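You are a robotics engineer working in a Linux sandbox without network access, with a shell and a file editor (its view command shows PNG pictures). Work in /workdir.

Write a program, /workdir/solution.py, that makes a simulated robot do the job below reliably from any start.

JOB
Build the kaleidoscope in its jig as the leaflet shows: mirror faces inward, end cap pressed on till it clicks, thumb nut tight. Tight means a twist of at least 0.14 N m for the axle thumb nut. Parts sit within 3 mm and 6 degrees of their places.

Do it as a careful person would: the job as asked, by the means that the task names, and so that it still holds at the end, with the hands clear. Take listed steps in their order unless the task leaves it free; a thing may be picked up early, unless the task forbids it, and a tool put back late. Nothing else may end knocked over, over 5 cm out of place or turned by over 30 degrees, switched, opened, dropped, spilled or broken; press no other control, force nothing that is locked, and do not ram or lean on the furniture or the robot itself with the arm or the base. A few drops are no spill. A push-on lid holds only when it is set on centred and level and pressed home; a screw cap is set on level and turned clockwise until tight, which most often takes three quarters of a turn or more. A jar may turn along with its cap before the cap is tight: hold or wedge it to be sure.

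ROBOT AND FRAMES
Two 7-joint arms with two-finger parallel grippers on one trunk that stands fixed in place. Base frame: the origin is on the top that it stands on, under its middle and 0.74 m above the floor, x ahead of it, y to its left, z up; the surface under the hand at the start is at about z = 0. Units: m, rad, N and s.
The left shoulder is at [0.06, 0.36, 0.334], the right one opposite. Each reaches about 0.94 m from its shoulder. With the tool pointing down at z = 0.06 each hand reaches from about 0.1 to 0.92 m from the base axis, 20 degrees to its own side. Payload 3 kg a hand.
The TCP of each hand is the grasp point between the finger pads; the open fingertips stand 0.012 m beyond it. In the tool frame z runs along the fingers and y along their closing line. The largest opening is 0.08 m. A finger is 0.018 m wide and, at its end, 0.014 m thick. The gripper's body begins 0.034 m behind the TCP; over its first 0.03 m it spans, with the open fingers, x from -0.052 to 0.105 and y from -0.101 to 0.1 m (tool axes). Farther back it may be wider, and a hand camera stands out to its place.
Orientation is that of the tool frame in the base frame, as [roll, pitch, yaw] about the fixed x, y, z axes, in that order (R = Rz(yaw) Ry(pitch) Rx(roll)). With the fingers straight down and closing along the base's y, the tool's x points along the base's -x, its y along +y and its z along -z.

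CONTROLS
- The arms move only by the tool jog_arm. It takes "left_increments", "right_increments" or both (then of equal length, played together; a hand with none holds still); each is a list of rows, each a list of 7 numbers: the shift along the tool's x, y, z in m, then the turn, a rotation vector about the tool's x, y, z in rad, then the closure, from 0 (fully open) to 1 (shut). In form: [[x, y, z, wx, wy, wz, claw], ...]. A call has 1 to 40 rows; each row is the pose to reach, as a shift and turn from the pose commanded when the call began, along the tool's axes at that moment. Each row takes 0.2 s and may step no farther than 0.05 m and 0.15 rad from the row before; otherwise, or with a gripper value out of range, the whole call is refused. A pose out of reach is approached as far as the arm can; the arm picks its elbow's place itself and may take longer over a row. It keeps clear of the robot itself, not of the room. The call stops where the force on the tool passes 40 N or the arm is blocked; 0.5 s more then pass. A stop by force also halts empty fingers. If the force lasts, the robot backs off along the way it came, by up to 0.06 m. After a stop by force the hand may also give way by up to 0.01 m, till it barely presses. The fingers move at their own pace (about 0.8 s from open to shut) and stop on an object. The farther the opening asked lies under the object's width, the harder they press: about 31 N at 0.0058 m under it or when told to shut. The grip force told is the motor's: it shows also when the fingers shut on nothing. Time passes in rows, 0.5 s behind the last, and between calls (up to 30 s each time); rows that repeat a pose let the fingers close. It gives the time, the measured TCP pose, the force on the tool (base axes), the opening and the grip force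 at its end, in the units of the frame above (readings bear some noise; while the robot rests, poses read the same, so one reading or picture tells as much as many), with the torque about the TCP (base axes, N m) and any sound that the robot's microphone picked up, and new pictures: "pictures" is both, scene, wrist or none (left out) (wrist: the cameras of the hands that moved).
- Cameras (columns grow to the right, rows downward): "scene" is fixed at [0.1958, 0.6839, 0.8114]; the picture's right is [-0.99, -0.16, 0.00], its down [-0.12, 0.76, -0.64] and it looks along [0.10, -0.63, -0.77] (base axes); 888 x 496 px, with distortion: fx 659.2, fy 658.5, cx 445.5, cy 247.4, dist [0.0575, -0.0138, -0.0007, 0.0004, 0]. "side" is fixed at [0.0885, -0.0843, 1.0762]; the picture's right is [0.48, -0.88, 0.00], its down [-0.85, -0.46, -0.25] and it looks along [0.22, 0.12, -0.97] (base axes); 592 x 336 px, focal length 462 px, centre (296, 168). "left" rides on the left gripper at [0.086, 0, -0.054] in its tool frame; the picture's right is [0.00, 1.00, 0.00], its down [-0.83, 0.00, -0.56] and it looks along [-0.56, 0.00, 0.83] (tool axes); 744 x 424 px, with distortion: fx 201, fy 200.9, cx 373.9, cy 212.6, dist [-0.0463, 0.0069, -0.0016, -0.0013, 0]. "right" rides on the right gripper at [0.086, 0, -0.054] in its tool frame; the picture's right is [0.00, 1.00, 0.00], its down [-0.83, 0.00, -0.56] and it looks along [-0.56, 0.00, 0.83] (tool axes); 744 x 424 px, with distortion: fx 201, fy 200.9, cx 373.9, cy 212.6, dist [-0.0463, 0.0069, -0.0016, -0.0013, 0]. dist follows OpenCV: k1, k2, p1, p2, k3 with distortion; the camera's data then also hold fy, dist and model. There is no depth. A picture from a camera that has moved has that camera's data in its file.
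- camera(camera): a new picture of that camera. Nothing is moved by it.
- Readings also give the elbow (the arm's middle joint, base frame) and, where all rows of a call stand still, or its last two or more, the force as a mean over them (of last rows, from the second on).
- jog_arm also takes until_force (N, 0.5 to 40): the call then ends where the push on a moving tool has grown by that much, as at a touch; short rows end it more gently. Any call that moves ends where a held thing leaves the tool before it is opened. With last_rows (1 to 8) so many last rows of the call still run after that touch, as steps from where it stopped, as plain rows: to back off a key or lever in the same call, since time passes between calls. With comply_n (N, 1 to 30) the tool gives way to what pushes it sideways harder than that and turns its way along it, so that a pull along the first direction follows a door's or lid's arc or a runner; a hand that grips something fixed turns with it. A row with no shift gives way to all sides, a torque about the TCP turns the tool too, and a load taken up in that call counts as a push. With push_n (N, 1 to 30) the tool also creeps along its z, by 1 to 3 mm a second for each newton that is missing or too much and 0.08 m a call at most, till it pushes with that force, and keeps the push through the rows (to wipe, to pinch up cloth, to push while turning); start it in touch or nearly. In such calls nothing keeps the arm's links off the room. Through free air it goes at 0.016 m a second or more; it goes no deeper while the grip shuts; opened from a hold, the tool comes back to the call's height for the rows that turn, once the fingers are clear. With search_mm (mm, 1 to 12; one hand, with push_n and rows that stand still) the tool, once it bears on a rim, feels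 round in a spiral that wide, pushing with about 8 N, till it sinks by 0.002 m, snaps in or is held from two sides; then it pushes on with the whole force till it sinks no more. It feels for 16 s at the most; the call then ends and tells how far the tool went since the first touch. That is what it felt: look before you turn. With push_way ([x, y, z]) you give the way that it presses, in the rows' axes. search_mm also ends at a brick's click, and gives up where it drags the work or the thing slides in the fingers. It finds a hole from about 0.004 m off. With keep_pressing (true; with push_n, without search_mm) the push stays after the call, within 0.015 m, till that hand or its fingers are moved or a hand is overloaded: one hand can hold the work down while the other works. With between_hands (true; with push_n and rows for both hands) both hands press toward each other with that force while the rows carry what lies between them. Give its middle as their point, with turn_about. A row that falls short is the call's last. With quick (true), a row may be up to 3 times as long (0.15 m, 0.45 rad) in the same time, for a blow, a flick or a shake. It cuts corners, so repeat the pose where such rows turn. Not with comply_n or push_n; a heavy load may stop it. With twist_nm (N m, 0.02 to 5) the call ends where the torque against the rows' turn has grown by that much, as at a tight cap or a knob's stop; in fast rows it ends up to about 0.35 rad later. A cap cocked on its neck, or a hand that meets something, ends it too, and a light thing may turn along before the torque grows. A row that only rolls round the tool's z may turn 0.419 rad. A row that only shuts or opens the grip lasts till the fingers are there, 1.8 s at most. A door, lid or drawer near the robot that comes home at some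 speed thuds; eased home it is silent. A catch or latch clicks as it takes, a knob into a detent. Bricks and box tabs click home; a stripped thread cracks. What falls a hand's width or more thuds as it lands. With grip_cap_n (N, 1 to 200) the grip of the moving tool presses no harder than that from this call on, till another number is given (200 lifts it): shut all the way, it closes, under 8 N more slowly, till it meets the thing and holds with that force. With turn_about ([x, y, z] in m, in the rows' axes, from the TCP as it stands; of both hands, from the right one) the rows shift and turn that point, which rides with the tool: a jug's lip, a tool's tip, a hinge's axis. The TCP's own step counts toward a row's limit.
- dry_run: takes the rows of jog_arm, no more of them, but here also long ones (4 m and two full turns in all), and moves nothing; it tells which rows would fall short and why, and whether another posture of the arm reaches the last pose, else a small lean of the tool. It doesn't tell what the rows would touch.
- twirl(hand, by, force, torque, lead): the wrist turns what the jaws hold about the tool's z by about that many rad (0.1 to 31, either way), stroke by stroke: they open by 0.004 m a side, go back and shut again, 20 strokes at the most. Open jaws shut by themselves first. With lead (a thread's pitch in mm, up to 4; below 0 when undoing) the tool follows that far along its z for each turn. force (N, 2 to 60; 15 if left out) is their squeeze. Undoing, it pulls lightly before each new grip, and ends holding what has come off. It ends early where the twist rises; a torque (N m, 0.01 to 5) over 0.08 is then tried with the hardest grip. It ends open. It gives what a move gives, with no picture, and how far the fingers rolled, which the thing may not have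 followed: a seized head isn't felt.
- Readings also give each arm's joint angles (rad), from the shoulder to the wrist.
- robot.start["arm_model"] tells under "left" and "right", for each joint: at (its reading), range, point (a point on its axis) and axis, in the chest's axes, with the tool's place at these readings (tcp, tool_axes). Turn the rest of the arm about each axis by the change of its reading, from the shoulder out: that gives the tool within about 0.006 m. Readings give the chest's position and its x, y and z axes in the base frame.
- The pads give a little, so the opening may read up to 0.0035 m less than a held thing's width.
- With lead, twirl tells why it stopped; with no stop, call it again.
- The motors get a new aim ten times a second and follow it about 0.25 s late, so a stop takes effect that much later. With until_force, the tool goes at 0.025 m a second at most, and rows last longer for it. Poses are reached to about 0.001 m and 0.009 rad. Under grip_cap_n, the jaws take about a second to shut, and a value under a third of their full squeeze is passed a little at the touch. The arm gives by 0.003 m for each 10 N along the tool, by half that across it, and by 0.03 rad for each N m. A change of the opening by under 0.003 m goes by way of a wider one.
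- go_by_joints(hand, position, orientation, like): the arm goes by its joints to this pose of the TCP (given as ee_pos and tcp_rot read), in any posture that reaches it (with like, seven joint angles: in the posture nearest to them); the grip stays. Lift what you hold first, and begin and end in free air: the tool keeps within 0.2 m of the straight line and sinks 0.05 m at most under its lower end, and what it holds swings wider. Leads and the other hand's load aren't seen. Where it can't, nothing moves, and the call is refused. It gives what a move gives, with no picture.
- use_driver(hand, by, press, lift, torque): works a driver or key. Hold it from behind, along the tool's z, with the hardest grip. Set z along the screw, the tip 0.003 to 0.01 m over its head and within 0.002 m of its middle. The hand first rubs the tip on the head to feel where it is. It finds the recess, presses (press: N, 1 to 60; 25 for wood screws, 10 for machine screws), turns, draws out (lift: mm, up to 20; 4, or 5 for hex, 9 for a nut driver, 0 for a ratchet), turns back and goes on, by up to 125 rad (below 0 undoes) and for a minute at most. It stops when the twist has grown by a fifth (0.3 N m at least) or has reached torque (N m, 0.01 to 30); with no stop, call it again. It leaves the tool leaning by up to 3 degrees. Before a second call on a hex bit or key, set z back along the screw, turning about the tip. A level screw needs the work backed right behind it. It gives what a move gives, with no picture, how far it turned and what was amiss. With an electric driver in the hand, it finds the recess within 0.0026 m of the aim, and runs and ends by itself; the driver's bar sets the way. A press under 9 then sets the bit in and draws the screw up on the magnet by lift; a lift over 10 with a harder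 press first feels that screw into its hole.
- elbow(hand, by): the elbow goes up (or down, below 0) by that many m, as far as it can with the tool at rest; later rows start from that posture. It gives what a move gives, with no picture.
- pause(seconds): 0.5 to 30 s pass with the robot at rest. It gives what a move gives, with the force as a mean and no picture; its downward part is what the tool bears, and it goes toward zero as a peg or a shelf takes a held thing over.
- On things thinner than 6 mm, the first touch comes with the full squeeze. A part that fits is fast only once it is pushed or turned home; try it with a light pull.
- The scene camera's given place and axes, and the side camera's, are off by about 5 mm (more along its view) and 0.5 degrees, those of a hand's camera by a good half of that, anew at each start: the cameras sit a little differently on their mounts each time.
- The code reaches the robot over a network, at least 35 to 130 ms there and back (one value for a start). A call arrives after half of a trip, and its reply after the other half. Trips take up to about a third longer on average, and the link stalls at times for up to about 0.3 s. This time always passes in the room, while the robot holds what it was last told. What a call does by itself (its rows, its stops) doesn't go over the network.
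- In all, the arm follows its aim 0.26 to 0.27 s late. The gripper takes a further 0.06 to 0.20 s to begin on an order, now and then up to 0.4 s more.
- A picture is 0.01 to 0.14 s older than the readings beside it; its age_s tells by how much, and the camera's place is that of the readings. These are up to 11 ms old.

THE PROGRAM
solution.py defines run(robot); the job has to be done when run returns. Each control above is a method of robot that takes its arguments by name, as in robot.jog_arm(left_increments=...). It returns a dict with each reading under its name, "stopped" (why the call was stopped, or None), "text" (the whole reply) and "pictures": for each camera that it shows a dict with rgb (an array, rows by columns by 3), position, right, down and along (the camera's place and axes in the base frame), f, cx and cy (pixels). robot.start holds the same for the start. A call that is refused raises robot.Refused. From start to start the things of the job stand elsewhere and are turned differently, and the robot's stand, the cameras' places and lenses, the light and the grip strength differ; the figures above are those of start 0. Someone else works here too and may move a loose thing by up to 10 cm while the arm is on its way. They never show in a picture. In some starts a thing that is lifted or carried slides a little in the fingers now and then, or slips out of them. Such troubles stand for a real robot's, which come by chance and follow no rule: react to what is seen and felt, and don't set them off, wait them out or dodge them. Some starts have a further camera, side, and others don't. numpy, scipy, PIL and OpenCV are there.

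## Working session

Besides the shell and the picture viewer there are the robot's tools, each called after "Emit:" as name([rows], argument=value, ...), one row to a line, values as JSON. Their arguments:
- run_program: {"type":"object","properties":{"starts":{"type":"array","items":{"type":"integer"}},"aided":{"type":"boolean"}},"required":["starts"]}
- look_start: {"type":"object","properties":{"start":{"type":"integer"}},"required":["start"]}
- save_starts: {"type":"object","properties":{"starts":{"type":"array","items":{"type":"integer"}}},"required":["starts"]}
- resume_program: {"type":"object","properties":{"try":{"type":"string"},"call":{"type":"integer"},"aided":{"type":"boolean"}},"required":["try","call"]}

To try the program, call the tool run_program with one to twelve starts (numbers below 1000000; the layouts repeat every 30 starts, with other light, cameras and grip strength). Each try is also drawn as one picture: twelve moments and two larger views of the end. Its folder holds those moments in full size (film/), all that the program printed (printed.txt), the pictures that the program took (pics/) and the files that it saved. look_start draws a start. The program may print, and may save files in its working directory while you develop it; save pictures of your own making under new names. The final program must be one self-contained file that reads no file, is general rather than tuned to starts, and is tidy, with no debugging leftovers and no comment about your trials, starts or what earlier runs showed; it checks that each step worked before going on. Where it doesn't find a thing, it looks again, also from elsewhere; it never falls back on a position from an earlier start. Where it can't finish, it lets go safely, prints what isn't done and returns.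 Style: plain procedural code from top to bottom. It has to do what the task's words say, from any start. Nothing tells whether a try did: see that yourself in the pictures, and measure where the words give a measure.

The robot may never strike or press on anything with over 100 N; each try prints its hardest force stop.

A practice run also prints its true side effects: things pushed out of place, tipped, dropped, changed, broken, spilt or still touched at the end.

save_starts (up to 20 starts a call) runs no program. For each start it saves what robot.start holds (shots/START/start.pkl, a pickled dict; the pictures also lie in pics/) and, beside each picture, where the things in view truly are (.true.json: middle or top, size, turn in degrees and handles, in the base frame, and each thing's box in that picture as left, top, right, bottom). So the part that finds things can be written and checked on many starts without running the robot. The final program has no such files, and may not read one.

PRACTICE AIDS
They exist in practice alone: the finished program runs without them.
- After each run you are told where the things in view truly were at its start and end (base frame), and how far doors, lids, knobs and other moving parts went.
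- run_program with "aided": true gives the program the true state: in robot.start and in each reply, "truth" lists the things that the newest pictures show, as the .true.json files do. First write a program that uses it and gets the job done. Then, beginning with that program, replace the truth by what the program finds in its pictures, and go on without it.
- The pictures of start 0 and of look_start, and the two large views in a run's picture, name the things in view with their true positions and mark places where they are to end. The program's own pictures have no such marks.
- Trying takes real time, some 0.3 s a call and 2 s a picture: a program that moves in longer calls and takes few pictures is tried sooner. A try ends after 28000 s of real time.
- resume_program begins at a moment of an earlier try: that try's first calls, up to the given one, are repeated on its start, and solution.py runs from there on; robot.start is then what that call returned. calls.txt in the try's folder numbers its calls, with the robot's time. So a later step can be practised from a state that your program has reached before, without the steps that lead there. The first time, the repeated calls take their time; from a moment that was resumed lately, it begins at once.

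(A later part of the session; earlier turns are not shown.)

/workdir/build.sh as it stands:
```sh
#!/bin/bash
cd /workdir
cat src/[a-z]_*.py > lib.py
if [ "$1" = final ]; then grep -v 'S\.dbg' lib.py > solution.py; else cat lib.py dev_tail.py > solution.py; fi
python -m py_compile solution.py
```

```bash
cd /workdir && cat src/g_look.py src/h_hand.py
```

```text
# ---------------------------------------------------------------- looking round

CAMERA = np.array([0.086, 0.0, -0.054])
# Places for the camera in the board's frame, each with the hand's yaws to choose from and its lean.
LOOKOUTS = (((0, -0.22, 0.34), (60, 90, 30, 0), 34), ((0.003, 0.003, 0.29), (90, 60, 120), 34),
            ((0.06, -0.16, 0.36), (180, 160, 140), 20), ((0.02, 0.15, 0.37), (200, 180, 160), 30), ((0.086, 0, 0.3), (180, 160), 0))
MORE_LOOKOUTS = (((-0.12, -0.1, 0.3), (30, 0, 60), 34), ((0.1, -0.3, 0.3), (0, 30, 60), 34), ((-0.08, 0.2, 0.33), (60, 30, 90), 34),
                 ((0.13, 0.1, 0.33), (120, 90, 60), 34), ((-0.08, -0.32, 0.28), (0, -30, 30), 45))
MIRRORS = ['mirror 1', 'mirror 2', 'mirror 3']


def look_from(eye, yaws, lean):
    """A list with the view from a place, empty if the arm cannot get there."""
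    turns = [rot('z', yaw) @ rot('y', lean) @ DOWN for yaw in yaws]
    tools = np.array([pose(eye - turn @ CAMERA, turn) for turn in turns])
    try:
        go_to_best(tools, tools, np.where(hand_gap(tools, S.width) > 0.012, 0.3 * np.arange(len(tools)), np.inf))
    except Setback:
        if S.reply['stopped']:
            raise
        return []
    return [shoot()]


def lay_out_board():
    """Puts the jig, the barrel and the mirrors where the board holds them."""
    S.things.update(jig=thing('jig', S.board.frame), barrel=thing('barrel', S.board.frame))
    for name, (x, y) in zip(MIRRORS, HOLDERS):
        S.things[name] = thing('mirror', S.board.frame @ pose((x * MM - 0.001, y * MM, 0.1382)), (1, 1, 0.1, 0.3, 0.5, 0.7))


def survey():
    """Finds the board, sets the camera's mount right by it, and finds the parts."""
    for eye in ((0.35, -0.05, 0.47), (0.33, -0.17, 0.52), (0.33, 0.08, 0.52)):
        views = look_from(np.array(eye), (0, 30), 34)
        if views and find_board(views):
            break
    else:
        raise Setback('the board is not to be seen')
    lay_out_board()
    for eye, yaws, lean in LOOKOUTS:
        views += look_from(apply(S.board.frame, eye), yaws, lean)
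    fit(views, [S.board], [(4, 4, 0, 0, 0, 0.5)], (3, 3, 3, 0.4, 0.4, 0.4))
    lay_out_board()
    fixtures = [S.board, S.things['jig'], S.things['barrel']]
    if len(views) < 4 or fit(views, fixtures, [(1, 1, 0, 0, 0, 0.2)] * 3, (1, 1, 1, 0.1, 0.1, 0.1))[0] < 0.7:
        raise Setback('the board and the barrel do not look as they should')
    for name in PARTS:
        find(name, views)


def locate(name, more_views=True):
    """Looks for a loose part from one place after another. Tells whether it was found."""
    views = []
    for eye, yaws, lean in LOOKOUTS[:4] + MORE_LOOKOUTS * more_views:
        views = views[-2:] + look_from(apply(S.board.frame, eye), yaws, lean)
        review(views)
        if name in S.things:
            return True
    return False


def review(views):
    """Checks the loose parts against fresh views, and looks in them for those that are not where they were."""
    for name in PARTS:
        if name in S.seated or (S.held and S.held.kind == name):
            continue
        if name in S.things:
            item, frame = S.things[name], S.things[name].frame
            share, count = fit(views, [item], [1.5 * item.doubt])
            item.frame = frame
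            if share > 0.45 or count < 12:
                continue
        find(name, views)


def look_closely(name, first):
    """Makes sure of a lying thing's place from just above it."""
    view, item = shoot(), S.things[name]
    before = middle_of(item)
    quality = match(item, [view], 2)
    if item.kind == 'mirror':
        face = apply(item.frame, [(0, y, z) for y in (-0.008, 0, 0.008) for z in (-0.02, -0.05, -0.08)])
        red, green, blue = np.median(sample(view.image, project(view, face)[None])[0], axis=0) * S.balance
        if quality < 0.5 or green < 1.3 * max(red, blue):
            raise Setback('no dark mirror back is to be seen in the holder')
        return
    if first:
        del S.things[name]
        other_quality, other = best_pose(name, middle_of(item), [view], 2)
        S.things[name] = other if other_quality > max(quality + 0.04, 0.6) else item
        if 'wheel' in name:
            turn_to_marker(S.things[name], [view])
    if first or quality < 0.5:
        review([view])
    if S.things.get(name) is not item or quality < 0.5 or np.linalg.norm(middle_of(item) - before) > 0.006:
        raise Setback(f'the {name} does not lie as it did')


def look_at_load(view):
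    """Measures how the held thing sits in the fingers."""
    item, before = S.held, S.held.frame
    tool_axes = np.abs(S.grip[:3, :3])
    spread = np.r_[(1.2, 0.8, 0.4) @ tool_axes, (0.4, 1.5, 0.7) @ tool_axes * (1, 1, item.kind in ('cap', 'mirror'))]
    share = fit([view], [item], [spread])[0]
    if share < 0.6 or np.linalg.norm(item.frame[:3, 3] - before[:3, 3]) > 0.0025:
        near, item.frame = (share, item.frame), before
        share, item.frame = max(near, (fit([view], [item], [spread * (3, 1, 8, 3, 4, 3)])[0] + 0.01, item.frame), key=lambda found: found[0])
    if share < 0.45:
        item.frame = before
        return False
    S.grip = inverse(S.tool) @ item.frame
    return True


# ---------------------------------------------------------------- picking up and putting down

WALLS = dict(zip(MIRRORS, (0, -120, -240)))
# The heights of the parts' feet in their seats; the nut's is where its thread begins to bite.
SEAT_HEIGHTS = {'cap': 0.122, 'red wheel': 0.151, 'spacer': 0.165, 'green wheel': 0.175, 'nut': 0.1945}
# Yaws of the hand that the wrist reaches comfortably over the barrel.
EASY_YAWS = (-75, 205)


def seats_of(name):
    """The frames that a part may have in its seat, in the barrel's frame."""
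    if name in MIRRORS:
        return [pose(turn=rot('z', WALLS[name])) @ pose((0.0113, 0, 0.137))]
    place = SEAT_HEIGHTS[name] * UP + (name != 'cap') * AXLE
    return [pose(place, rot('z', yaw)) for yaw in range(0, 360, {'cap': 120, 'spacer': 20, 'nut': 20}.get(name, 360))]


def seat_costs(name, grips):
    """How awkward each grip is at each of the part's seats; infinite where it will not do."""
    costs = []
    for seat in seats_of(name):
        tools = S.things['barrel'].frame @ seat @ grips
        yaws = (np.degrees(np.arctan2(-tools[:, 0, 1], tools[:, 1, 1])) + 115) % 360 - 115
        lean = 180 - tilt_of(tools)
        good = (EASY_YAWS[0] < yaws) & (yaws < EASY_YAWS[1]) & (lean < (24 if name == 'cap' else 8)) | (name in MIRRORS)
        if name == 'cap':
            good[good] = hand_gap(tools[good], 0.036, (name, *MIRRORS), load=False) > 0.003 if good.any() else []
        costs.append(np.where(good, lean / 60 + np.abs(yaws - 70) / 500, np.inf))
    return np.array(costs)


def grip(height, yaw, lean):
    """The tool's pose round an upright part, with the fingertips' lowest corner at that height."""
    sine = np.sin(np.radians(lean))
    return pose(turn=rot('z', yaw)) @ pose((-0.007 * sine, 0, height + 0.009 * abs(sine)), rot('y', lean) @ DOWN) @ pose((0, 0, -0.012))


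def grips_for(name):
    """The tool's possible poses in a lying thing's frame, their costs and the opening for them.

    A cost of 2 or more marks a grip that only serves to set the part down somewhere better.
    """
    item = S.things[name]
    if name in MIRRORS:
        leans = (30, 25) if WALLS[name] == 0 else (-20, -15)
        return np.array([pose((0, 0, 0.001), rot('z', 180) @ rot('y', lean) @ DOWN) for lean in leans]), np.array([0, 0.5]), 0.044
    part, leans = PARTS[name], (0, 10, 20, 30, 38, 45, -10, -20)
    if tilt_of(item.frame) < 45:
        grips = np.array([grip(part.grip_at, yaw, lean) for lean, yaw in product(leans, range(0, 360, 15))])
    else:
        ground = pose(middle_of(item) - part.radius * UP, rot('z', np.degrees(np.arctan2(item.frame[1, 2], item.frame[0, 2]))))
        grips = inverse(item.frame) @ ground @ np.array([grip(part.radius - 0.0055, yaw, lean) for lean, yaw in product(leans, range(0, 360, 90))])
    opening = part.width + 0.012
    works = item.frame @ grips
    gaps = np.minimum.reduce([hand_gap(shifted(works, lift * UP), opening, (name,)) for lift in (0, 0.02, 0.04, 0.06)])
    costs = np.minimum(seat_costs(name, grips).min(0), 2 + (180 - tilt_of(grips)) / 30)
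    return grips, np.where(gaps > 0.003, costs + 100 * np.maximum(0.0075 - gaps, 0) - 0.3, np.inf), opening


def pick(name):
    """Takes a thing up with the best grip that it allows."""
    if name not in S.things and not (name in PARTS and locate(name)):
        raise Setback(f'the {name} is not to be found')
    item = S.things[name]
    grips, costs, opening = grips_for(name)
    set_opening(opening)
    works = item.frame @ grips
    chosen = grips[go_to_best(works, shifted(works, 0.06 * UP), costs)]
    planned = item.frame
    for first, height in ((True, 0.028), (False, 0.0)):
        look_closely(name, first)
        if np.linalg.norm(rotvec(planned[:3, :3].T @ item.frame[:3, :3])) > 0.2:
            raise Setback(f'the {name} is turned otherwise than it seemed')
        if jog(shifted(item.frame @ chosen, height * UP), step=0.005, force=4):
            raise Setback(f'the fingers touched something on the way to the {name}')
    set_opening(0)
    if not 0.008 < S.width < opening - 0.006:
        set_opening(opening)
        raise Setback(f'the fingers did not close on the {name}')
    S.held, S.grip, item.lay = S.things.pop(name), inverse(S.tool) @ item.frame, item.frame[:3, :3]
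    S.grip[1, 3] = inverse(chosen)[1, 3]
    if jog(shifted(S.aim, 0.06 * UP), step=0.005, force=10):
        raise Setback(f'the {name} caught on something')


def lower(height, force=3, step=0.003):
    """Lowers the held thing till its frame is at that height or it touches. Tells whether it touched."""
    return jog(shifted(S.aim, (height - (S.aim @ S.grip)[2, 3]) * UP), step, force)


def let_go(name, frame, opening):
    """Opens the fingers and takes them away upward; the thing is then taken to have that frame."""
    S.things[name], S.held = S.held, None
    S.things[name].frame = frame
    set_opening(opening)


def free_spots(name):
    """The best few places on the board to set a part down at."""
    spots = apply(S.board.frame, [(x, y, BOARD_TOP) for x in np.arange(-0.1, 0.11, 0.02) for y in np.arange(-0.3, 0.31, 0.02)])
    others = np.concatenate([apply(item.frame, skin_of(item)) for item in S.things.values()])
    room = np.linalg.norm(spots[:, None, :2] - others[:, :2], axis=-1).min(1) - PARTS[name].radius
    from_axle, from_base, from_best = [np.linalg.norm((spots - place)[:, :2], axis=1) for place in (
        apply(S.things['barrel'].frame, AXLE), S.arm.point[0], apply(S.board.frame, (0.04, -0.19, 0)))]
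    cost = 30 * np.maximum(0.055 - room, 0) + 20 * np.maximum(0.17 - from_axle, 0) + 10 * np.maximum(0.34 - from_base, 0) + from_best
    best = []
    for index in np.argsort(cost):
        if len(best) < 3 and room[index] > 0.012 and all(np.linalg.norm(spots[index] - other) > 0.05 for other in best):
            best.append(spots[index])
    return best


def put_down():
    """Sets the held part down in the open: upright if the grip allows, else as it lay."""
    item, name = S.held, S.held.kind
    look_at_load(shoot())
    turns = [(spin(np.radians(tilt) * S.grip[1, :3]), abs(tilt) / 8) for tilt in ((0, 10, -10, 20, -20, 26, -26) if PARTS[name].radius < 0.02 else (0,))]
    frames, costs = [], []
    for (rank, spot), (turn, cost), yaw in product(enumerate(free_spots(name)), turns + [(item.lay, 8)], range(0, 360, 30)):
        frame = pose(turn=rot('z', yaw) @ turn)
        frames.append(shifted(frame, spot - apply(frame, skin_of(item))[:, 2].min() * UP))
        costs.append(cost + rank / 2)
    works = np.array(frames) @ inverse(S.grip)
    gaps = hand_gap(works, S.width + 0.014, load=False)
    index = go_to_best(works, shifted(works, 0.05 * UP), np.where(gaps > 0.003, costs, np.inf))
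    review([shoot()])
    if hand_gap(shifted(works[index:index + 1], 0.006 * UP), S.width + 0.014)[0] < 0.002:
        raise Setback('something lies where the part was to go')
    lower(frames[index][2, 3] - 0.004, force=2, step=0.004)
    upright = tilt_of(item.frame) < 45
    item.doubt = np.array((1, 1, 0, 0, 0, 3 * (name == 'cap')) if upright else (0, 1, 1, 3, 0, 0))
    let_go(name, pose((*middle_of(item)[:2], BOARD_TOP), rot('z', yaw_of(item.frame))) if upright else item.frame, S.width + 0.014)
    rise()


def fetch(name):
    """Ends holding a thing by a grip that suits its seat; one that lies badly is first set down somewhere better."""
    for _ in range(4):
        if not S.held:
            pick(name)
        if name in MIRRORS or (S.held.kind == name and np.isfinite(seat_costs(name, inverse(S.grip)[None])).any()):
            return
        put_down()
    raise Setback(f'no good grip on the {name} was found')
```

```bash
cd /workdir && cat src/i_job.py
```

```text
# ---------------------------------------------------------------- the steps of the job

def carry_to_seat(name, lift):
    """Takes the held thing to a place so far above its seat. Returns the seat, in the barrel's frame."""
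    seats = np.array(seats_of(name))
    works = S.things['barrel'].frame @ seats @ inverse(S.grip)
    return seats[go_to_best(works, shifted(works, lift * UP), seat_costs(name, inverse(S.grip)[None])[:, 0])]


def line_up(seat, lift, tip=(0, 0, 0)):
    """Looks at the held thing and the barrel together, and sets the thing so far over the seat; tip must be the most exact."""
    view, barrel = shoot(), S.things['barrel']
    if not look_at_load(view):
        raise Setback('the held part is not seen where it should be')
    before = barrel.frame
    share, count = fit([view], [barrel], [(0.5, 0.5, 0, 0, 0, 0.3)])
    if share < 0.6 or count < 30:
        barrel.frame = before
    wanted = shifted(barrel.frame @ seat, lift * UP)
    goal = wanted @ inverse(S.grip)
    if np.linalg.norm(rotvec(goal[:3, :3].T @ S.tool[:3, :3])) > 0.05 or np.linalg.norm((goal - S.tool)[:2, 3]) > 0.003:
        settle(shifted(goal, (S.held.frame - wanted)[2, 3] * UP))
    if jog(goal, step=0.005, force=3):
        raise Setback('the part touched something on the way to its seat')
    for _ in range(3):
        miss = (apply(wanted, tip) - apply(S.held.frame, tip)) * (1, 1, 0)
        if np.linalg.norm(miss) < 0.00035:
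            break
        settle(shifted(goal, miss / 2) if S.aim is not goal else goal @ np.eye(4))


def seen_in_seat(name):
    """Whether a picture shows a thing that was just let go in its seat."""
    item, frame = S.things[name], S.things[name].frame
    share, count = fit([shoot()], [item], [(0.5, 0.5, 1.5, 0, 0, 0)])
    off, item.frame = np.linalg.norm((item.frame - frame)[:3, 3]), frame
    return share > 0.4 and count > 8 and off < 0.003


def leave_seated(name, seat, opening):
    """Lets a part go in its seat and checks that it has stayed there."""
    let_go(name, S.things['barrel'].frame @ seat, opening)
    S.seated.append(name)
    rise(0.045)
    if not seen_in_seat(name) and name in PARTS:
        S.seated.remove(name)
        item = S.things.pop(name)
        S.things['unseen'] = item
        found = locate(name, more_views=False)
        del S.things['unseen']
        if found:
            raise Setback(f'the {name} has not stayed in its seat')
        S.things[name] = item
        S.seated.append(name)


def insert_mirror(name):
    """Slides a mirror down its groove, its dark back against the wall. A miss is felt and tells which way to shift."""
    fetch(name)
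    seat = carry_to_seat(name, 0.125)
    outward = 0.0
    for sideways in (0, 0, 0, 0.0012, -0.0012, 0):
        line_up(seat @ pose((outward, sideways, 0)), 0.111, (0, 0, -0.122))
        lower(0.232, force=2.5, step=0.002)
        bottom = apply(S.held.frame, (0, 0, -0.122))[2]
        if bottom < 0.115:
            break
        outward = np.clip(outward + (-0.0009 if bottom > 0.1205 else 0.0009), -0.0018, 0.0018)
        jog(shifted(S.aim, 0.016 * UP), step=0.005)
    else:
        raise Setback('the mirror does not find its groove')
    lower(seat[2, 3] - 0.003, force=5, step=0.004)
    if S.held.frame[2, 3] > seat[2, 3] + 0.016:
        raise Setback('the mirror sticks in its groove')
    jog(shifted(S.aim, 0.0015 * UP))
    leave_seated(name, seat, 0.042)


def press_cap(name):
    """Sets the cap over the mirrors' ends and presses it down till it clicks."""
    fetch(name)
    seat = carry_to_seat(name, 0.09)
    line_up(seat, 0.04)
    line_up(seat, 0.02)
    lower(seat[2, 3] - 0.002, force=3, step=0.002)
    if S.held.frame[2, 3] > seat[2, 3] + 0.009:
        feel_down(3)
    for force in (14, 20, 26):
        lower(seat[2, 3] - 0.008, force=force, step=0.002)
        if S.reply.get('heard') or S.held.frame[2, 3] > seat[2, 3] + 0.009:
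            break
    if S.held.frame[2, 3] > seat[2, 3] + 0.002:
        raise Setback('the cap does not go home')
    leave_seated(name, seat, 0.036)


def feel_down(width):
    """Feels round, pressing straight down, until the held part sinks."""
    stand(3, push_n=4, search_mm=width, push_way=(-S.tool[2, :3]).tolist())


def slide_on_axle(name):
    """Takes a part down the axle till it rests on what is below it. Returns its seat."""
    fetch(name)
    seat = carry_to_seat(name, AXLE_TIP + 0.025 - SEAT_HEIGHTS[name])
    line_up(seat, AXLE_TIP + 0.004 - seat[2, 3])
    for _ in range(4):
        lower(seat[2, 3] - 0.004)
        if S.held.frame[2, 3] < seat[2, 3] + 0.002:
            return seat
        feel_down(4)
    raise Setback(f'the {name} does not go down the axle')


def stack(name):
    leave_seated(name, slide_on_axle(name), PARTS[name].width + 0.012)


def clear_round_barrel(_):
    """Moves parts out into the open that the hand could not take once the wheels stand out over them."""
    wheels = {f'{name} to come': thing(name, S.things['barrel'].frame @ seats_of(name)[0]) for name in ('red wheel', 'green wheel')}
    for name in ('spacer', 'green wheel', 'nut'):
        if S.held:
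            put_down()
        if name not in S.things and not locate(name):
            raise Setback(f'the {name} is not to be found')
        item, things = S.things[name], S.things
        if np.linalg.norm((item.frame[:3, 3] - apply(things['barrel'].frame, AXLE))[:2]) < 0.14:
            S.things = {**things, **wheels}
            grips, costs, _ = grips_for(name)
            options = options_for(item.frame @ grips, shifted(item.frame @ grips, 0.06 * UP), np.where(costs < 1.5, costs, np.inf))
            S.things = things
            if not options or options[0][0] > 1.5:
                pick(name)
                put_down()


def twist_held():
    """Grips the nut hard and turns it on by small steps. Returns the highest twist that it bore, in N m."""
    set_opening(0)
    twists = [0.0]
    while len(twists) < (8 if max(twists) > 0.06 else 4) and max(twists) < 0.22:
        jog(S.aim @ pose(turn=rot('z', 1.5)), force=15)
        twists.append((S.reply['right_moment'][2] + stand(2)['right_moment'][2]) / 2)
    set_opening(0.038)
    return max(twists)


def screw_nut(name):
    """Sets the nut on the axle and spins it down till it is tight."""
    if name not in S.seated:
        seat = slide_on_axle(name)
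        let_go(name, S.things['barrel'].frame @ seat, 0.038)
        S.seated.append(name)
    else:
        set_opening(0.038)
        works = np.array([S.things[name].frame @ grip(0, yaw, 0) for yaw in range(0, 360, 30)])
        go_to_best(works, shifted(works, 0.05 * UP), np.zeros(len(works)))
    for _ in range(6):
        centre_on_nut()
        reply = note(S.robot.twirl(hand='right', by=16, force=15, torque=0.2, lead=0.8))
        S.closure = float(1 - S.width / 0.08)
        centre_on_nut()
        if twist_held() > (0.15 if reply['stopped'] else 0.19):
            break
    else:
        raise Setback('the nut does not come tight')
    S.things[name].frame = S.things['barrel'].frame @ pose(AXLE + NUT_HOME * UP)
    rise(0.045)
    if not seen_in_seat(name):
        print('The nut is tight, but it is not seen all the way down.')


def centre_on_nut():
    yaw = np.degrees(np.arctan2(-S.tool[0, 1], S.tool[1, 1]))
    goal = pose(apply(S.things['barrel'].frame, AXLE + (NUT_HOME + 0.016) * UP), rot('z', yaw) @ DOWN)
    if np.linalg.norm((goal - S.tool)[:3, 3]) > 0.004 and jog(goal, step=0.004, force=5):
        raise Setback('the fingers touched something beside the nut')
    settle(goal)


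def make_room(_):
    """Parks the left arm out of the way, and surveys the board."""
    S.robot.go_by_joints(hand='left', position=[0.25, 0.68, 0.42], orientation=[np.pi, 0, np.pi], like=[-1.05, -0.35, 0, 2.25, 0, 1.25, -1.05])
    survey()


NUT_HOME = 0.1895
STEPS = [('survey', make_room), *[(name, insert_mirror) for name in MIRRORS], ('cap', press_cap), ('room for the wheels', clear_round_barrel),
         ('red wheel', stack), ('spacer', stack), ('green wheel', stack), ('nut', screw_nut)]


def recover():
    """Gets the hand clear after a setback."""
    for _ in range(2):
        try:
            stand(3)
            if S.closure == 1 and not S.held:
                set_opening(0.04)
            if hand_gap(S.tool[None], S.width)[0] < 0.012:
                rise(0.02)
            return
        except (Setback, S.robot.Refused) as setback:
            print(' ', setback)


def attempt(name, step):
    """Tries a step until it has worked. Tells whether it has."""
    for _ in range(7):
        try:
            step(name)
            return True
        except (Setback, S.robot.Refused) as setback:
            print(f'{name}: {setback}')
            recover()
        if name in S.seated and name != 'nut':
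            return True
    return False


def begin(robot):
    vars(S).clear()
    vars(S).update(robot=robot, things={}, seated=[], refused=[], held=None, closure=0.0, mount=np.eye(4), balance=np.ones(3),
                   board=thing('board', pose((0.38, -0.15, 0))))
    read_arm_model(robot.start)
    note(robot.start)


def run(robot):
    begin(robot)
    for index, (name, step) in enumerate(STEPS):
        if not attempt(name, step):
            print('Not done:', ', '.join(name for name, _ in STEPS[index:]))
            return
    print('The kaleidoscope is built.')
```

```bash
cd /workdir && ./build.sh && cat dev.json && ls runs | tail -5
```

```text
{}
029_start26
029_start3
029_start5
029_start6
029_start9
```

Emit:
run_program(starts=[0], aided=true)

```text
start 0: the program ran to its end; ended at 142 s after 93 calls; force stops 0; side effects: ks mirror2 is still touched; picture: runs/030_start0/film.png
truly, at the start (base frame, m): mirror strip middle [0.299, 0.2, 0.077], turned -90.0 degrees; mirror strip middle [0.299, 0.265, 0.077], turned -90.0 degrees; mirror strip middle [0.299, 0.33, 0.077], turned -90.0 degrees; red colour wheel middle [0.404, -0.181, 0.019], turned -122.0 degrees; green colour wheel middle [0.243, -0.295, 0.018], turned 57.0 degrees; black spacer middle [0.408, 0.086, 0.017], turned 41.0 degrees; brass end cap middle [0.352, 0.173, 0.024], turned -109.0 degrees; axle thumb nut middle [0.245, 0.033, 0.019], turned 123.0 degrees; kaleidoscope leaflet middle [0.622, 0.023, 0.133], turned -88.0 degrees; kaleidoscope barrel middle [0.317, 0.07, 0.106], turned -90.0 degrees; kaleidoscope work board middle [0.32, 0.07, 0.021], turned -90.0 degrees
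truly, at the end (base frame, m): mirror strip middle [0.332, 0.07, 0.076], turned -90.0 degrees; mirror strip middle [0.313, 0.059, 0.076], turned 150.0 degrees; mirror strip middle [0.299, 0.33, 0.137], turned -90.0 degrees; red colour wheel middle [0.404, -0.181, 0.019], turned -122.0 degrees; green colour wheel middle [0.243, -0.295, 0.018], turned 57.0 degrees; black spacer middle [0.408, 0.086, 0.017], turned 41.0 degrees; brass end cap middle [0.352, 0.173, 0.024], turned -109.0 degrees; axle thumb nut middle [0.245, 0.033, 0.019], turned 123.0 degrees; kaleidoscope barrel middle [0.317, 0.07, 0.106], turned -90.0 degrees; kaleidoscope work board middle [0.32, 0.07, 0.021], turned -90.0 degrees; label middle [0.249, 0.8, 0.075], turned -90.0 degrees; label feeder middle [0.286, 0.8, 0.038], turned -90.0 degrees
mirror 3: the arm cannot get there
mirror 3: the arm cannot get there
mirror 3: the arm cannot get there
mirror 3: the arm cannot get there
mirror 3: the arm cannot get there
mirror 3: the arm cannot get there
mirror 3: the arm cannot get there
Not done: mirror 3, cap, room for the wheels, red wheel, spacer, green wheel, nut
```

```bash
cd /workdir && cut -c1-230 runs/030_start0/log.txt | head -170
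```

```text
=== STEP survey after call 0
  1 go_ t2/3 [561.9 -79.7 339.6] [ 0.43  0.07  0.08  1.96 -0.01  1.11  0.52] w80.4 F [-0.2, 0.1, 0.0] -0.01   
  2 go_ t4/4 [390.7 -49.5 377.1] [ 0.46 -0.02  0.14  1.96  0.33  1.7   0.56] w80.4 F [-0.3, 1.0, -0.2] 0.02   
  3 go_ t5/5 [390.9 -49.7 376.8] [ 0.46 -0.02  0.14  1.95  0.33  1.7   0.56] w80.4 F [0.8, -0.1, 0.0] -0.03   
  4 PIC 1
    fit board 0.96 400 moved [ 0.56 -7.08  0.    0.    0.    0.03] at [320.56  72.92   0.  ] mount [ 0.11 -0.01 -4.34  0.19  0.15  0.  ]
  5 go_ t7/8 [ 341.  -111.5  247.1] [ 0.55 -0.05  0.24  2.33 -0.13  1.44 -0.2 ] w80.4 F [1.0, -0.4, 0.2] 0.01   
  6 go_ t8/9 [ 341.2 -111.5  246.9] [ 0.55 -0.05  0.24  2.33 -0.13  1.44 -0.2 ] w80.4 F [0.1, -1.1, 0.4] -0.03   
  7 PIC 2
  8 go_ t11/12 [323.6 116.8 196.7] [ 1.04  0.47  0.13  1.74 -0.28  1.5  -0.3 ] w80.4 F [-0.3, 0.1, -0.7] -0.03   
  9 go_ t11/13 [323.6 116.8 196.7] [ 1.04  0.47  0.13  1.74 -0.28  1.5  -0.3 ] w80.4 F [-0.6, -0.2, -0.3] -0.02   
  10 PIC 3
  11 go_ t14/15 [308.4  42.  276.5] [ 0.86 -0.08  0.2   2.29 -0.12  1.07 -1.3 ] w80.4 F [-1.1, 0.3, 0.1] -0.02   
  12 go_ t16/25 [317.9 -86.9 279.3] [ 0.45 -0.64  0.49  2.85  0.02  0.64 -2.28] w80.4 F [0.3, -0.3, -0.5] 0.03   
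  13 go_ t17/27 [318.2 -86.9 279.4] [ 0.47 -0.63  0.46  2.85 -0.01  0.64 -2.25] w80.4 F [0.1, 0.2, -0.2] 0.01   
  14 PIC 4
  15 go_ t20/29 [295.8 207.  280. ] [ 1.1   0.14  0.14  2.13 -0.72  0.66 -1.72] w80.4 F [0.3, -0.2, 0.3] 0.03   
  16 go_ t20/30 [296.  206.6 280.1] [ 1.1   0.14  0.14  2.13 -0.72  0.66 -1.72] w80.4 F [-0.6, -0.7, 0.3] 0.01   
  17 PIC 5
  18 go_ t23/32 [320.1  72.1 246.2] [ 0.93 -0.02  0.1   2.33  0.    0.83 -2.12] w80.4 F [0.4, 1.3, -0.8] -0.01   
  19 go_ t24/33 [320.2  72.1 246.2] [ 0.93 -0.02  0.1   2.33  0.    0.83 -2.11] w80.4 F [0.8, -0.2, 1.3] -0.01   
  20 PIC 6
    fit board 0.97 2294 moved [-0.77 -2.18  0.    0.    0.    0.04] at [319.8   70.74   0.  ] mount [-1.84 -1.17 -5.16  0.14  0.11 -0.05]
    fit board 0.93 3064 moved [0.13 0.06 0.   0.   0.   0.  ] at [319.92  70.8    0.  ] mount [-2.16 -1.72 -5.95  0.07  0.13 -0.05]
    find red wheel True 0.97 1 (array([ 404.49, -181.16,   12.  ]), 0)
    find green wheel True 0.81 2 (array([ 243.71, -291.39,   13.02]), 18)
    find cap True 0.89 1 (array([360.6 , 171.45,  12.  ]), 0)
    find nut True 0.94 4 (array([245.12,  33.84,  12.  ]), 0)
    find spacer True 0.97 1 (array([408.33,  86.76,  12.  ]), 0)
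=== STEP mirror 1 after call 20
> pick mirror 1
  21 jog t30/41 [320.3  72.6 246.3] [ 0.93 -0.02  0.1   2.33  0.    0.83 -2.11] w44.1 F [0.2, 0.2, -0.1] -0.01  {"right joints allow a turn about the tool's z of": [4.189, -1.396]} 
  22 go_ t32/43 [299.1 200.9 198.6] [ 1.12  0.31  0.12  2.06 -0.69  0.74 -1.4 ] w44.1 F [0.9, -0.2, 0.7] -0.01   
  23 go_ t33/43 [298.9 201.1 198.9] [ 1.12  0.31  0.12  2.06 -0.69  0.74 -1.4 ] w44.1 F [-0.5, 0.5, -0.1] 0.0   
  24 PIC 7
    fit mirror 1.00 64 moved [-1.61 -0.18 -0.01  0.2  -1.38 -0.17] at [297.05 200.54 138.19] 
  25 jog t35/45 [297.6 200.5 167.2] [ 1.14  0.37  0.1   2.07 -0.78  0.7  -1.31] w44.1 F [0.4, 0.3, -1.1] -0.01 {'until_force': 4} {"right joints allow a turn about the tool's z of": [3.491, -2.443]} 
  26 PIC 8
    fit mirror 1.00 86 moved [ 0.29 -0.   -0.03 -0.06 -0.09  0.26] at [297.33 200.53 138.17] 
  27 jog t37/48 [297.4 200.4 139.3] [ 1.15  0.42  0.09  2.06 -0.82  0.66 -1.26] w44.1 F [-0.1, 0.2, 0.0] -0.05 {'until_force': 4} {"right joints allow a turn about the tool's z of": [4.014, -2.443]} 
  28 jog t39/50 [297.4 200.3 139.3] [ 1.15  0.42  0.09  2.06 -0.82  0.66 -1.26] w31.1 F [0.8, -0.2, -1.0] 0.02  {"right joints allow a turn about the tool's z of": [4.014, -2.443]} 
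  29 jog t43/56 [297.6 200.2 199.3] [ 1.12  0.31  0.13  2.07 -0.73  0.75 -1.36] w31.1 F [0.1, 0.2, -0.5] 0.01 {'until_force': 10} {"right joints allow a turn about the tool's z of": [3.491, -2.269]} 
> carry_to_seat mirror 1 0.125
  30 go_ t45/58 [331.4  71.1 423.5] [ 1.   -0.27  0.11  2.21 -0.42  1.05 -1.84] w31.1 F [-0.1, -0.1, -0.8] 0.03   
  31 go_ t46/59 [331.4  71.4 362.8] [ 0.99 -0.23  0.12  2.31 -0.47  0.91 -1.77] w31.1 F [-0.3, -0.1, -0.9] -0.03   
  32 go_ t47/60 [331.7  70.3 313.2] [ 0.97 -0.17  0.13  2.38 -0.53  0.79 -1.69] w31.1 F [-0.4, -0.1, -0.3] 0.0   
  33 go_ t48/61 [331.8  70.7 263.5] [ 0.95 -0.09  0.13  2.43 -0.61  0.69 -1.6 ] w31.1 F [-0.2, 0.0, -0.6] -0.02   
  34 go_ t49/63 [331.5  70.9 263.5] [ 0.95 -0.09  0.14  2.42 -0.61  0.69 -1.6 ] w31.1 F [-0.9, 0.4, -0.9] 0.01   
> line_up 0.111
  35 PIC 9
      truth mirror strip [0.332, 0.071, 0.202] -90.0 1 [0.14, 0.263]
      truth kaleidoscope barrel [0.317, 0.07, 0.106] -90.0 0 [0.012, 0.201]
    fit mirror 0.99 146 moved [-0.3   0.66  0.09 -0.36  0.09  0.03] at [331.11  71.57 262.45] 
    fit barrel 0.85 51 moved [0.74 0.11 0.   0.   0.   0.08] at [320.77  70.96   0.  ] 
  36 jog t50/65 [332.6  70.4 249.5] [ 0.94 -0.07  0.13  2.44 -0.64  0.65 -1.57] w31.1 F [-0.5, -0.3, -0.2] -0.04 {'until_force': 3} {"right joints allow a turn about the tool's z of": [3.665, -2.094]} 
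  37 jog t53/68 [332.5  69.6 233. ] [ 0.93 -0.04  0.13  2.45 -0.68  0.61 -1.53] w31.1 F [-1.4, -0.2, 0.3] 0.01 {'until_force': 2.5} {"right joints allow a turn about the tool's z of": [3.491, -2.094]} 
  38 jog t59/78 [332.7  70.8 138.1] [ 0.92  0.19  0.1   2.42 -0.97  0.47 -1.24] w31.1 F [-0.5, 0.0, 1.1] 0.03 {'until_force': 5} {"right joints allow a turn about the tool's z of": [3.316, -2.443], 'stopped in row 26 (right hand)'
  39 jog t60/80 [332.7  70.6 139.1] [ 0.92  0.19  0.1   2.43 -0.97  0.47 -1.25] w31.1 F [-0.4, 0.1, -0.4] -0.03 {'until_force': 8} {"right joints allow a turn about the tool's z of": [3.316, -2.443]} 
  40 jog t62/82 [332.7  70.6 139.1] [ 0.92  0.19  0.1   2.43 -0.97  0.47 -1.25] w42.4 F [-0.2, 1.1, 0.5] 0.01  {"right joints allow a turn about the tool's z of": [3.316, -2.443]} 
  41 jog t65/84 [332.5  70.3 184. ] [ 0.9   0.08  0.14  2.45 -0.82  0.53 -1.39] w42.4 F [-0.4, -0.2, 0.3] 0.01 {'until_force': 12} {"right joints allow a turn about the tool's z of": [3.491, -2.269]} 
> seen_in_seat mirror 1
  42 PIC 10
    fit mirror 0.72 19 moved [ 0.14  0.57  0.89  0.    0.   -0.  ] at [332.2   71.54 137.89] 
=== STEP mirror 2 after call 42
> pick mirror 2
  43 jog t66/86 [332.5  70.3 183.8] [ 0.9   0.08  0.14  2.45 -0.82  0.53 -1.39] w44.3 F [0.6, 0.2, 0.2] 0.0  {"right joints allow a turn about the tool's z of": [3.491, -2.269]} 
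  44 go_ t68/87 [333.   70.  232.7] [ 0.9  -0.03  0.16  2.44 -0.68  0.61 -1.53] w44.3 F [-0.1, 0.1, 0.1] 0.01   
  45 go_ t69/88 [333.1  70.  283.3] [ 0.92 -0.13  0.17  2.42 -0.56  0.71 -1.65] w44.3 F [0.1, 1.0, -0.3] -0.02   
  46 go_ t71/89 [298.2 265.9 198.6] [ 0.61  0.7   0.66  1.56 -0.1   1.14 -1.92] w44.3 F [1.1, -0.4, 0.2] 0.0   
  47 go_ t72/90 [298.2 265.8 198.7] [ 0.61  0.7   0.66  1.56 -0.1   1.14 -1.92] w44.3 F [0.0, 0.6, 0.5] -0.02   
  48 PIC 11
    fit mirror 0.98 136 moved [ 0.51 -0.14 -0.12 -0.01 -0.33  0.78] at [299.09 265.58 138.08] 
  49 jog t74/93 [299.6 265.7 167.7] [ 0.62  0.74  0.65  1.57 -0.13  1.09 -1.93] w44.3 F [-0.3, 0.1, 0.5] 0.0 {'until_force': 4} {"right joints allow a turn about the tool's z of": [4.363, -2.094]} 
  50 PIC 12
    fit mirror 0.95 173 moved [-2.15 -0.34  0.05  0.07 -0.73 -0.13] at [296.95 265.2  138.12] 
  51 jog t77/95 [297.3 265.4 139.4] [ 0.63  0.78  0.63  1.59 -0.15  1.03 -1.93] w44.3 F [-0.4, -0.6, -0.8] -0.01 {'until_force': 4} {"right joints allow a turn about the tool's z of": [4.363, -2.094]} 
  52 jog t79/98 [297.4 265.3 139.5] [ 0.63  0.78  0.63  1.59 -0.15  1.03 -1.93] w31.1 F [0.1, -0.9, 0.3] 0.01  {"right joints allow a turn about the tool's z of": [4.363, -2.094]} 
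  53 jog t82/101 [296.9 265.7 199.1] [ 0.61  0.7   0.67  1.57 -0.12  1.13 -1.92] w31.1 F [0.4, 0.3, 0.4] 0.0 {'until_force': 10} {"right joints allow a turn about the tool's z of": [4.363, -2.094]} 
> carry_to_seat mirror 2 0.125
  54 go_ t84/104 [305.3 181.1 279.6] [ 0.73  0.17  0.42  2.02 -0.03  0.9  -0.99] w31.1 F [-0.3, -1.2, -0.5] -0.03   
  55 go_ t86/106 [314.9  60.8 363.3] [ 0.89 -0.35  0.14  2.47  0.09  0.67 -0.09] w31.1 F [0.4, 0.5, 0.2] 0.02   
  56 go_ t87/107 [315.4  61.  313.3] [ 0.88 -0.28  0.15  2.55  0.1   0.53 -0.1 ] w31.1 F [0.6, 0.1, -0.4] 0.03   
  57 go_ t88/148 [315.5  60.8 263.3] [ 0.88 -0.19  0.16  2.6   0.1   0.38 -0.1 ] w31.1 F [0.3, 0.9, -0.2] -0.02   
  58 go_ t89/150 [315.4  60.8 263.6] [ 0.88 -0.19  0.16  2.6   0.1   0.38 -0.1 ] w31.1 F [0.6, -0.8, -0.5] 0.02   
> line_up 0.111
  59 PIC 13
      truth mirror strip [0.315, 0.061, 0.201] 150.0 1 [0.14, 0.262]
      truth kaleidoscope barrel [0.317, 0.07, 0.106] -90.0 0 [0.012, 0.201]
    fit mirror 0.99 246 moved [-0.06 -0.56  0.15 -0.25 -0.27 -1.3 ] at [315.18  61.54 262.38] 
    fit barrel 0.92 84 moved [-0.27  0.22  0.    0.    0.   -0.54] at [320.49  71.18   0.  ] 
  60 jog t91/157 [315.8  61.  248.8] [ 0.87 -0.16  0.16  2.61  0.1   0.33 -0.1 ] w31.1 F [0.0, -0.3, 0.1] -0.02 {'until_force': 3} {"right joints allow a turn about the tool's z of": [2.269, -4.363]} 
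  61 go_ t92/158 [314.9  61.  248.7] [ 0.87 -0.16  0.16  2.62  0.09  0.33 -0.1 ] w31.1 F [1.1, -0.4, 0.0] 0.05   
  62 go_ t93/159 [315.   61.1 248.7] [ 0.87 -0.16  0.16  2.62  0.09  0.33 -0.1 ] w31.1 F [0.1, -0.2, 0.1] -0.01   
  63 go_ t94/161 [315.   61.1 248.7] [ 0.87 -0.16  0.16  2.62  0.09  0.33 -0.1 ] w31.1 F [-0.1, 0.1, -0.7] 0.02   
  64 jog t96/166 [315.8  61.  242.8] [ 0.87 -0.14  0.16  2.62  0.09  0.31 -0.1 ] w31.1 F [0.1, 0.1, 1.0] -0.03 {'until_force': 2.5} {"right joints allow a turn about the tool's z of": [2.269, -3.665], 'stopped in row 6 (right hand
  65 jog t97/170 [315.1  60.5 258.3] [ 0.87 -0.18  0.16  2.61  0.1   0.36 -0.11] w31.1 F [0.1, -0.5, -0.8] 0.0 {'until_force': 8} {"right joints allow a turn about the tool's z of": [2.793, -4.363]} 
> line_up 0.111
  66 PIC 14
      truth mirror strip [0.315, 0.06, 0.196] 150.0 0 [0.135, 0.257]
      truth kaleidoscope barrel [0.317, 0.07, 0.106] -90.0 0 [0.012, 0.201]
    fit mirror 0.99 245 moved [-0.17 -0.14  0.07  0.02  0.01 -0.56] at [314.84  61.46 257.15] 
    fit barrel 0.93 88 moved [-0.05  0.11  0.    0.    0.   -0.3 ] at [320.44  71.29   0.  ] 
  67 jog t99/175 [314.   59.2 248.2] [ 0.87 -0.16  0.16  2.62  0.09  0.32 -0.11] w31.1 F [1.3, 0.1, 0.2] 0.0 {'until_force': 3} {"right joints allow a turn about the tool's z of": [2.967, -4.363]} 
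  68 go_ t100/177 [314.   60.4 249.6] [ 0.87 -0.16  0.17  2.62  0.09  0.33 -0.11] w31.1 F [0.3, -0.3, -0.2] -0.04   
  69 go_ t100/179 [313.9  60.3 249.4] [ 0.87 -0.16  0.17  2.62  0.09  0.33 -0.11] w31.1 F [-0.1, 0.4, 0.1] 0.01   
  70 jog t103/187 [314.4  59.5 232.6] [ 0.87 -0.13  0.17  2.63  0.09  0.27 -0.11] w31.1 F [0.1, -0.6, -1.0] 0.0 {'until_force': 2.5} {"right joints allow a turn about the tool's z of": [2.269, -3.665]} 
  71 jog t108/210 [314.8  59.9 148.4] [ 0.87  0.12  0.14  2.65 -0.07  0.02  0.01] w31.1 F [0.1, 0.1, 1.9] -0.01 {'until_force': 5} {"right joints allow a turn about the tool's z of": [2.967, -4.538], 'stopped in row 24 (right hand
  72 jog t109/216 [314.6  59.9 148.9] [ 0.87  0.12  0.14  2.65 -0.07  0.02  0.01] w31.1 F [0.5, -0.4, -0.5] -0.01 {'until_force': 8} {"right joints allow a turn about the tool's z of": [2.967, -4.538]} 
  73 jog t111/222 [314.   59.9 149.9] [ 0.84  0.11  0.17  2.65 -0.03  0.03 -0.02] w42.4 F [1.2, -0.8, -0.4] 0.02  {"right joints allow a turn about the tool's z of": [2.967, -4.538]} 
  74 jog t114/227 [314.9  60.  195.3] [ 0.81 -0.02  0.23  2.64  0.09  0.17 -0.11] w42.4 F [-0.6, -0.2, 0.6] 0.0 {'until_force': 12} {"right joints allow a turn about the tool's z of": [2.094, -3.491]} 
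> seen_in_seat mirror 2
  75 PIC 15
    fit mirror 0.69 36 moved [ 0.39 -0.83 -0.63  0.    0.   -0.  ] at [313.74  61.67 136.37] 
=== STEP mirror 3 after call 75
> pick mirror 3
  76 jog t116/231 [314.9  60.  195.1] [ 0.81 -0.02  0.23  2.64  0.09  0.17 -0.11] w44.1 F [-0.2, -0.1, 0.4] 0.03  {"right joints allow a turn about the tool's z of": [2.094, -3.491]} 
  77 go_ t117/233 [313.9  60.8 244.6] [ 0.82 -0.15  0.22  2.62  0.13  0.32 -0.14] w44.1 F [-0.4, 0.8, 0.3] 0.01   
  78 go_ t119/236 [302.8 236.1 236.7] [ 0.85  0.35  0.33  1.9   0.06  0.81 -1.04] w44.1 F [0.9, -0.1, 0.4] 0.01   
  79 go_ t121/239 [298.  330.5 199.2] [ 0.86  0.86  0.46  1.19 -0.02  1.28 -1.93] w44.1 F [1.0, -0.1, -1.0] -0.02   
  80 go_ t122/241 [299.1 330.9 199.4] [ 0.87  0.86  0.46  1.19 -0.02  1.28 -1.94] w44.1 F [-0.9, 0.3, -0.6] 0.01   
  81 PIC 16
    fit mirror 0.98 136 moved [ 0.6  -0.06 -0.12 -0.01 -0.34  0.81] at [299.11 330.65 138.08] 
  82 jog t124/247 [299.  331.  167.9] [ 0.87  0.9   0.45  1.21 -0.04  1.22 -1.95] w44.1 F [0.1, 0.6, 0.1] -0.03 {'until_force': 4} {"right joints allow a turn about the tool's z of": [4.363, -1.92]} 
  83 PIC 17
    fit mirror 0.98 175 moved [-1.65 -0.26  0.05  0.03 -0.39 -0.56] at [297.46 330.36 138.12] 
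  84 jog t127/251 [297.  330.8 138.1] [ 0.87  0.93  0.45  1.23 -0.05  1.17 -1.95] w44.1 F [0.5, 0.5, 0.3] 0.0 {'until_force': 4} {"right joints allow a turn about the tool's z of": [4.363, -1.92]} 
  85 jog t129/256 [297.  330.7 139.1] [ 0.87  0.93  0.45  1.23 -0.05  1.17 -1.95] w31.3 F [-0.4, 0.3, 0.3] -0.06  {"right joints allow a turn about the tool's z of": [4.363, -1.92]} 
  86 jog t132/265 [297.3 330.4 198.8] [ 0.86  0.86  0.47  1.2  -0.04  1.27 -1.93] w31.3 F [0.3, 0.1, -1.2] 0.0 {'until_force': 10} {"right joints allow a turn about the tool's z of": [4.189, -1.92]} 
> carry_to_seat mirror 3 0.125
PRINT mirror 3: the arm cannot get there
> recover
  87 jog t133/268 [297.3 330.4 198.6] [ 0.86  0.86  0.47  1.2  -0.04  1.27 -1.93] w31.3 F [-0.5, -0.1, 0.6] 0.0  {"right joints allow a turn about the tool's z of": [4.189, -1.92]} 
> carry_to_seat mirror 3 0.125
PRINT mirror 3: the arm cannot get there
> recover
  88 jog t135/271 [297.3 330.4 198.6] [ 0.86  0.86  0.47  1.2  -0.04  1.27 -1.93] w31.3 F [0.1, 0.3, -0.2] 0.02  {"right joints allow a turn about the tool's z of": [4.189, -1.92]} 
> carry_to_seat mirror 3 0.125
PRINT mirror 3: the arm cannot get there
> recover
  89 jog t136/273 [297.3 330.4 198.6] [ 0.86  0.86  0.47  1.2  -0.04  1.27 -1.93] w31.3 F [-0.4, -0.3, 0.4] 0.01  {"right joints allow a turn about the tool's z of": [4.189, -1.92]} 
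> carry_to_seat mirror 3 0.125
PRINT mirror 3: the arm cannot get there
> recover
  90 jog t138/277 [297.3 330.4 198.6] [ 0.86  0.86  0.47  1.2  -0.04  1.27 -1.93] w31.3 F [0.2, -0.7, -0.3] 0.01  {"right joints allow a turn about the tool's z of": [4.189, -1.92]} 
> carry_to_seat mirror 3 0.125
PRINT mirror 3: the arm cannot get there
> recover
  91 jog t139/279 [297.3 330.4 198.6] [ 0.86  0.86  0.47  1.2  -0.04  1.27 -1.93] w31.3 F [-0.3, -0.7, -0.8] -0.01  {"right joints allow a turn about the tool's z of": [4.189, -1.92]} 
> carry_to_seat mirror 3 0.125
PRINT mirror 3: the arm cannot get there
> recover
  92 jog t140/282 [297.3 330.4 198.6] [ 0.86  0.86  0.47  1.2  -0.04  1.27 -1.93] w31.3 F [0.5, 0.2, -0.7] -0.01  {"right joints allow a turn about the tool's z of": [4.189, -1.92]} 
> carry_to_seat mirror 3 0.125
PRINT mirror 3: the arm cannot get there
> recover
  93 jog t142/285 [297.3 330.4 198.6] [ 0.86  0.86  0.47  1.2  -0.04  1.27 -1.93] w31.3 F [1.2, -0.2, -0.3] 0.01  {"right joints allow a turn about the tool's z of": [4.189, -1.92]} 
PRINT Not done: mirror 3, cap, room for the wheels, red wheel, spacer, green wheel, nut
END real 285 cpu 10
```

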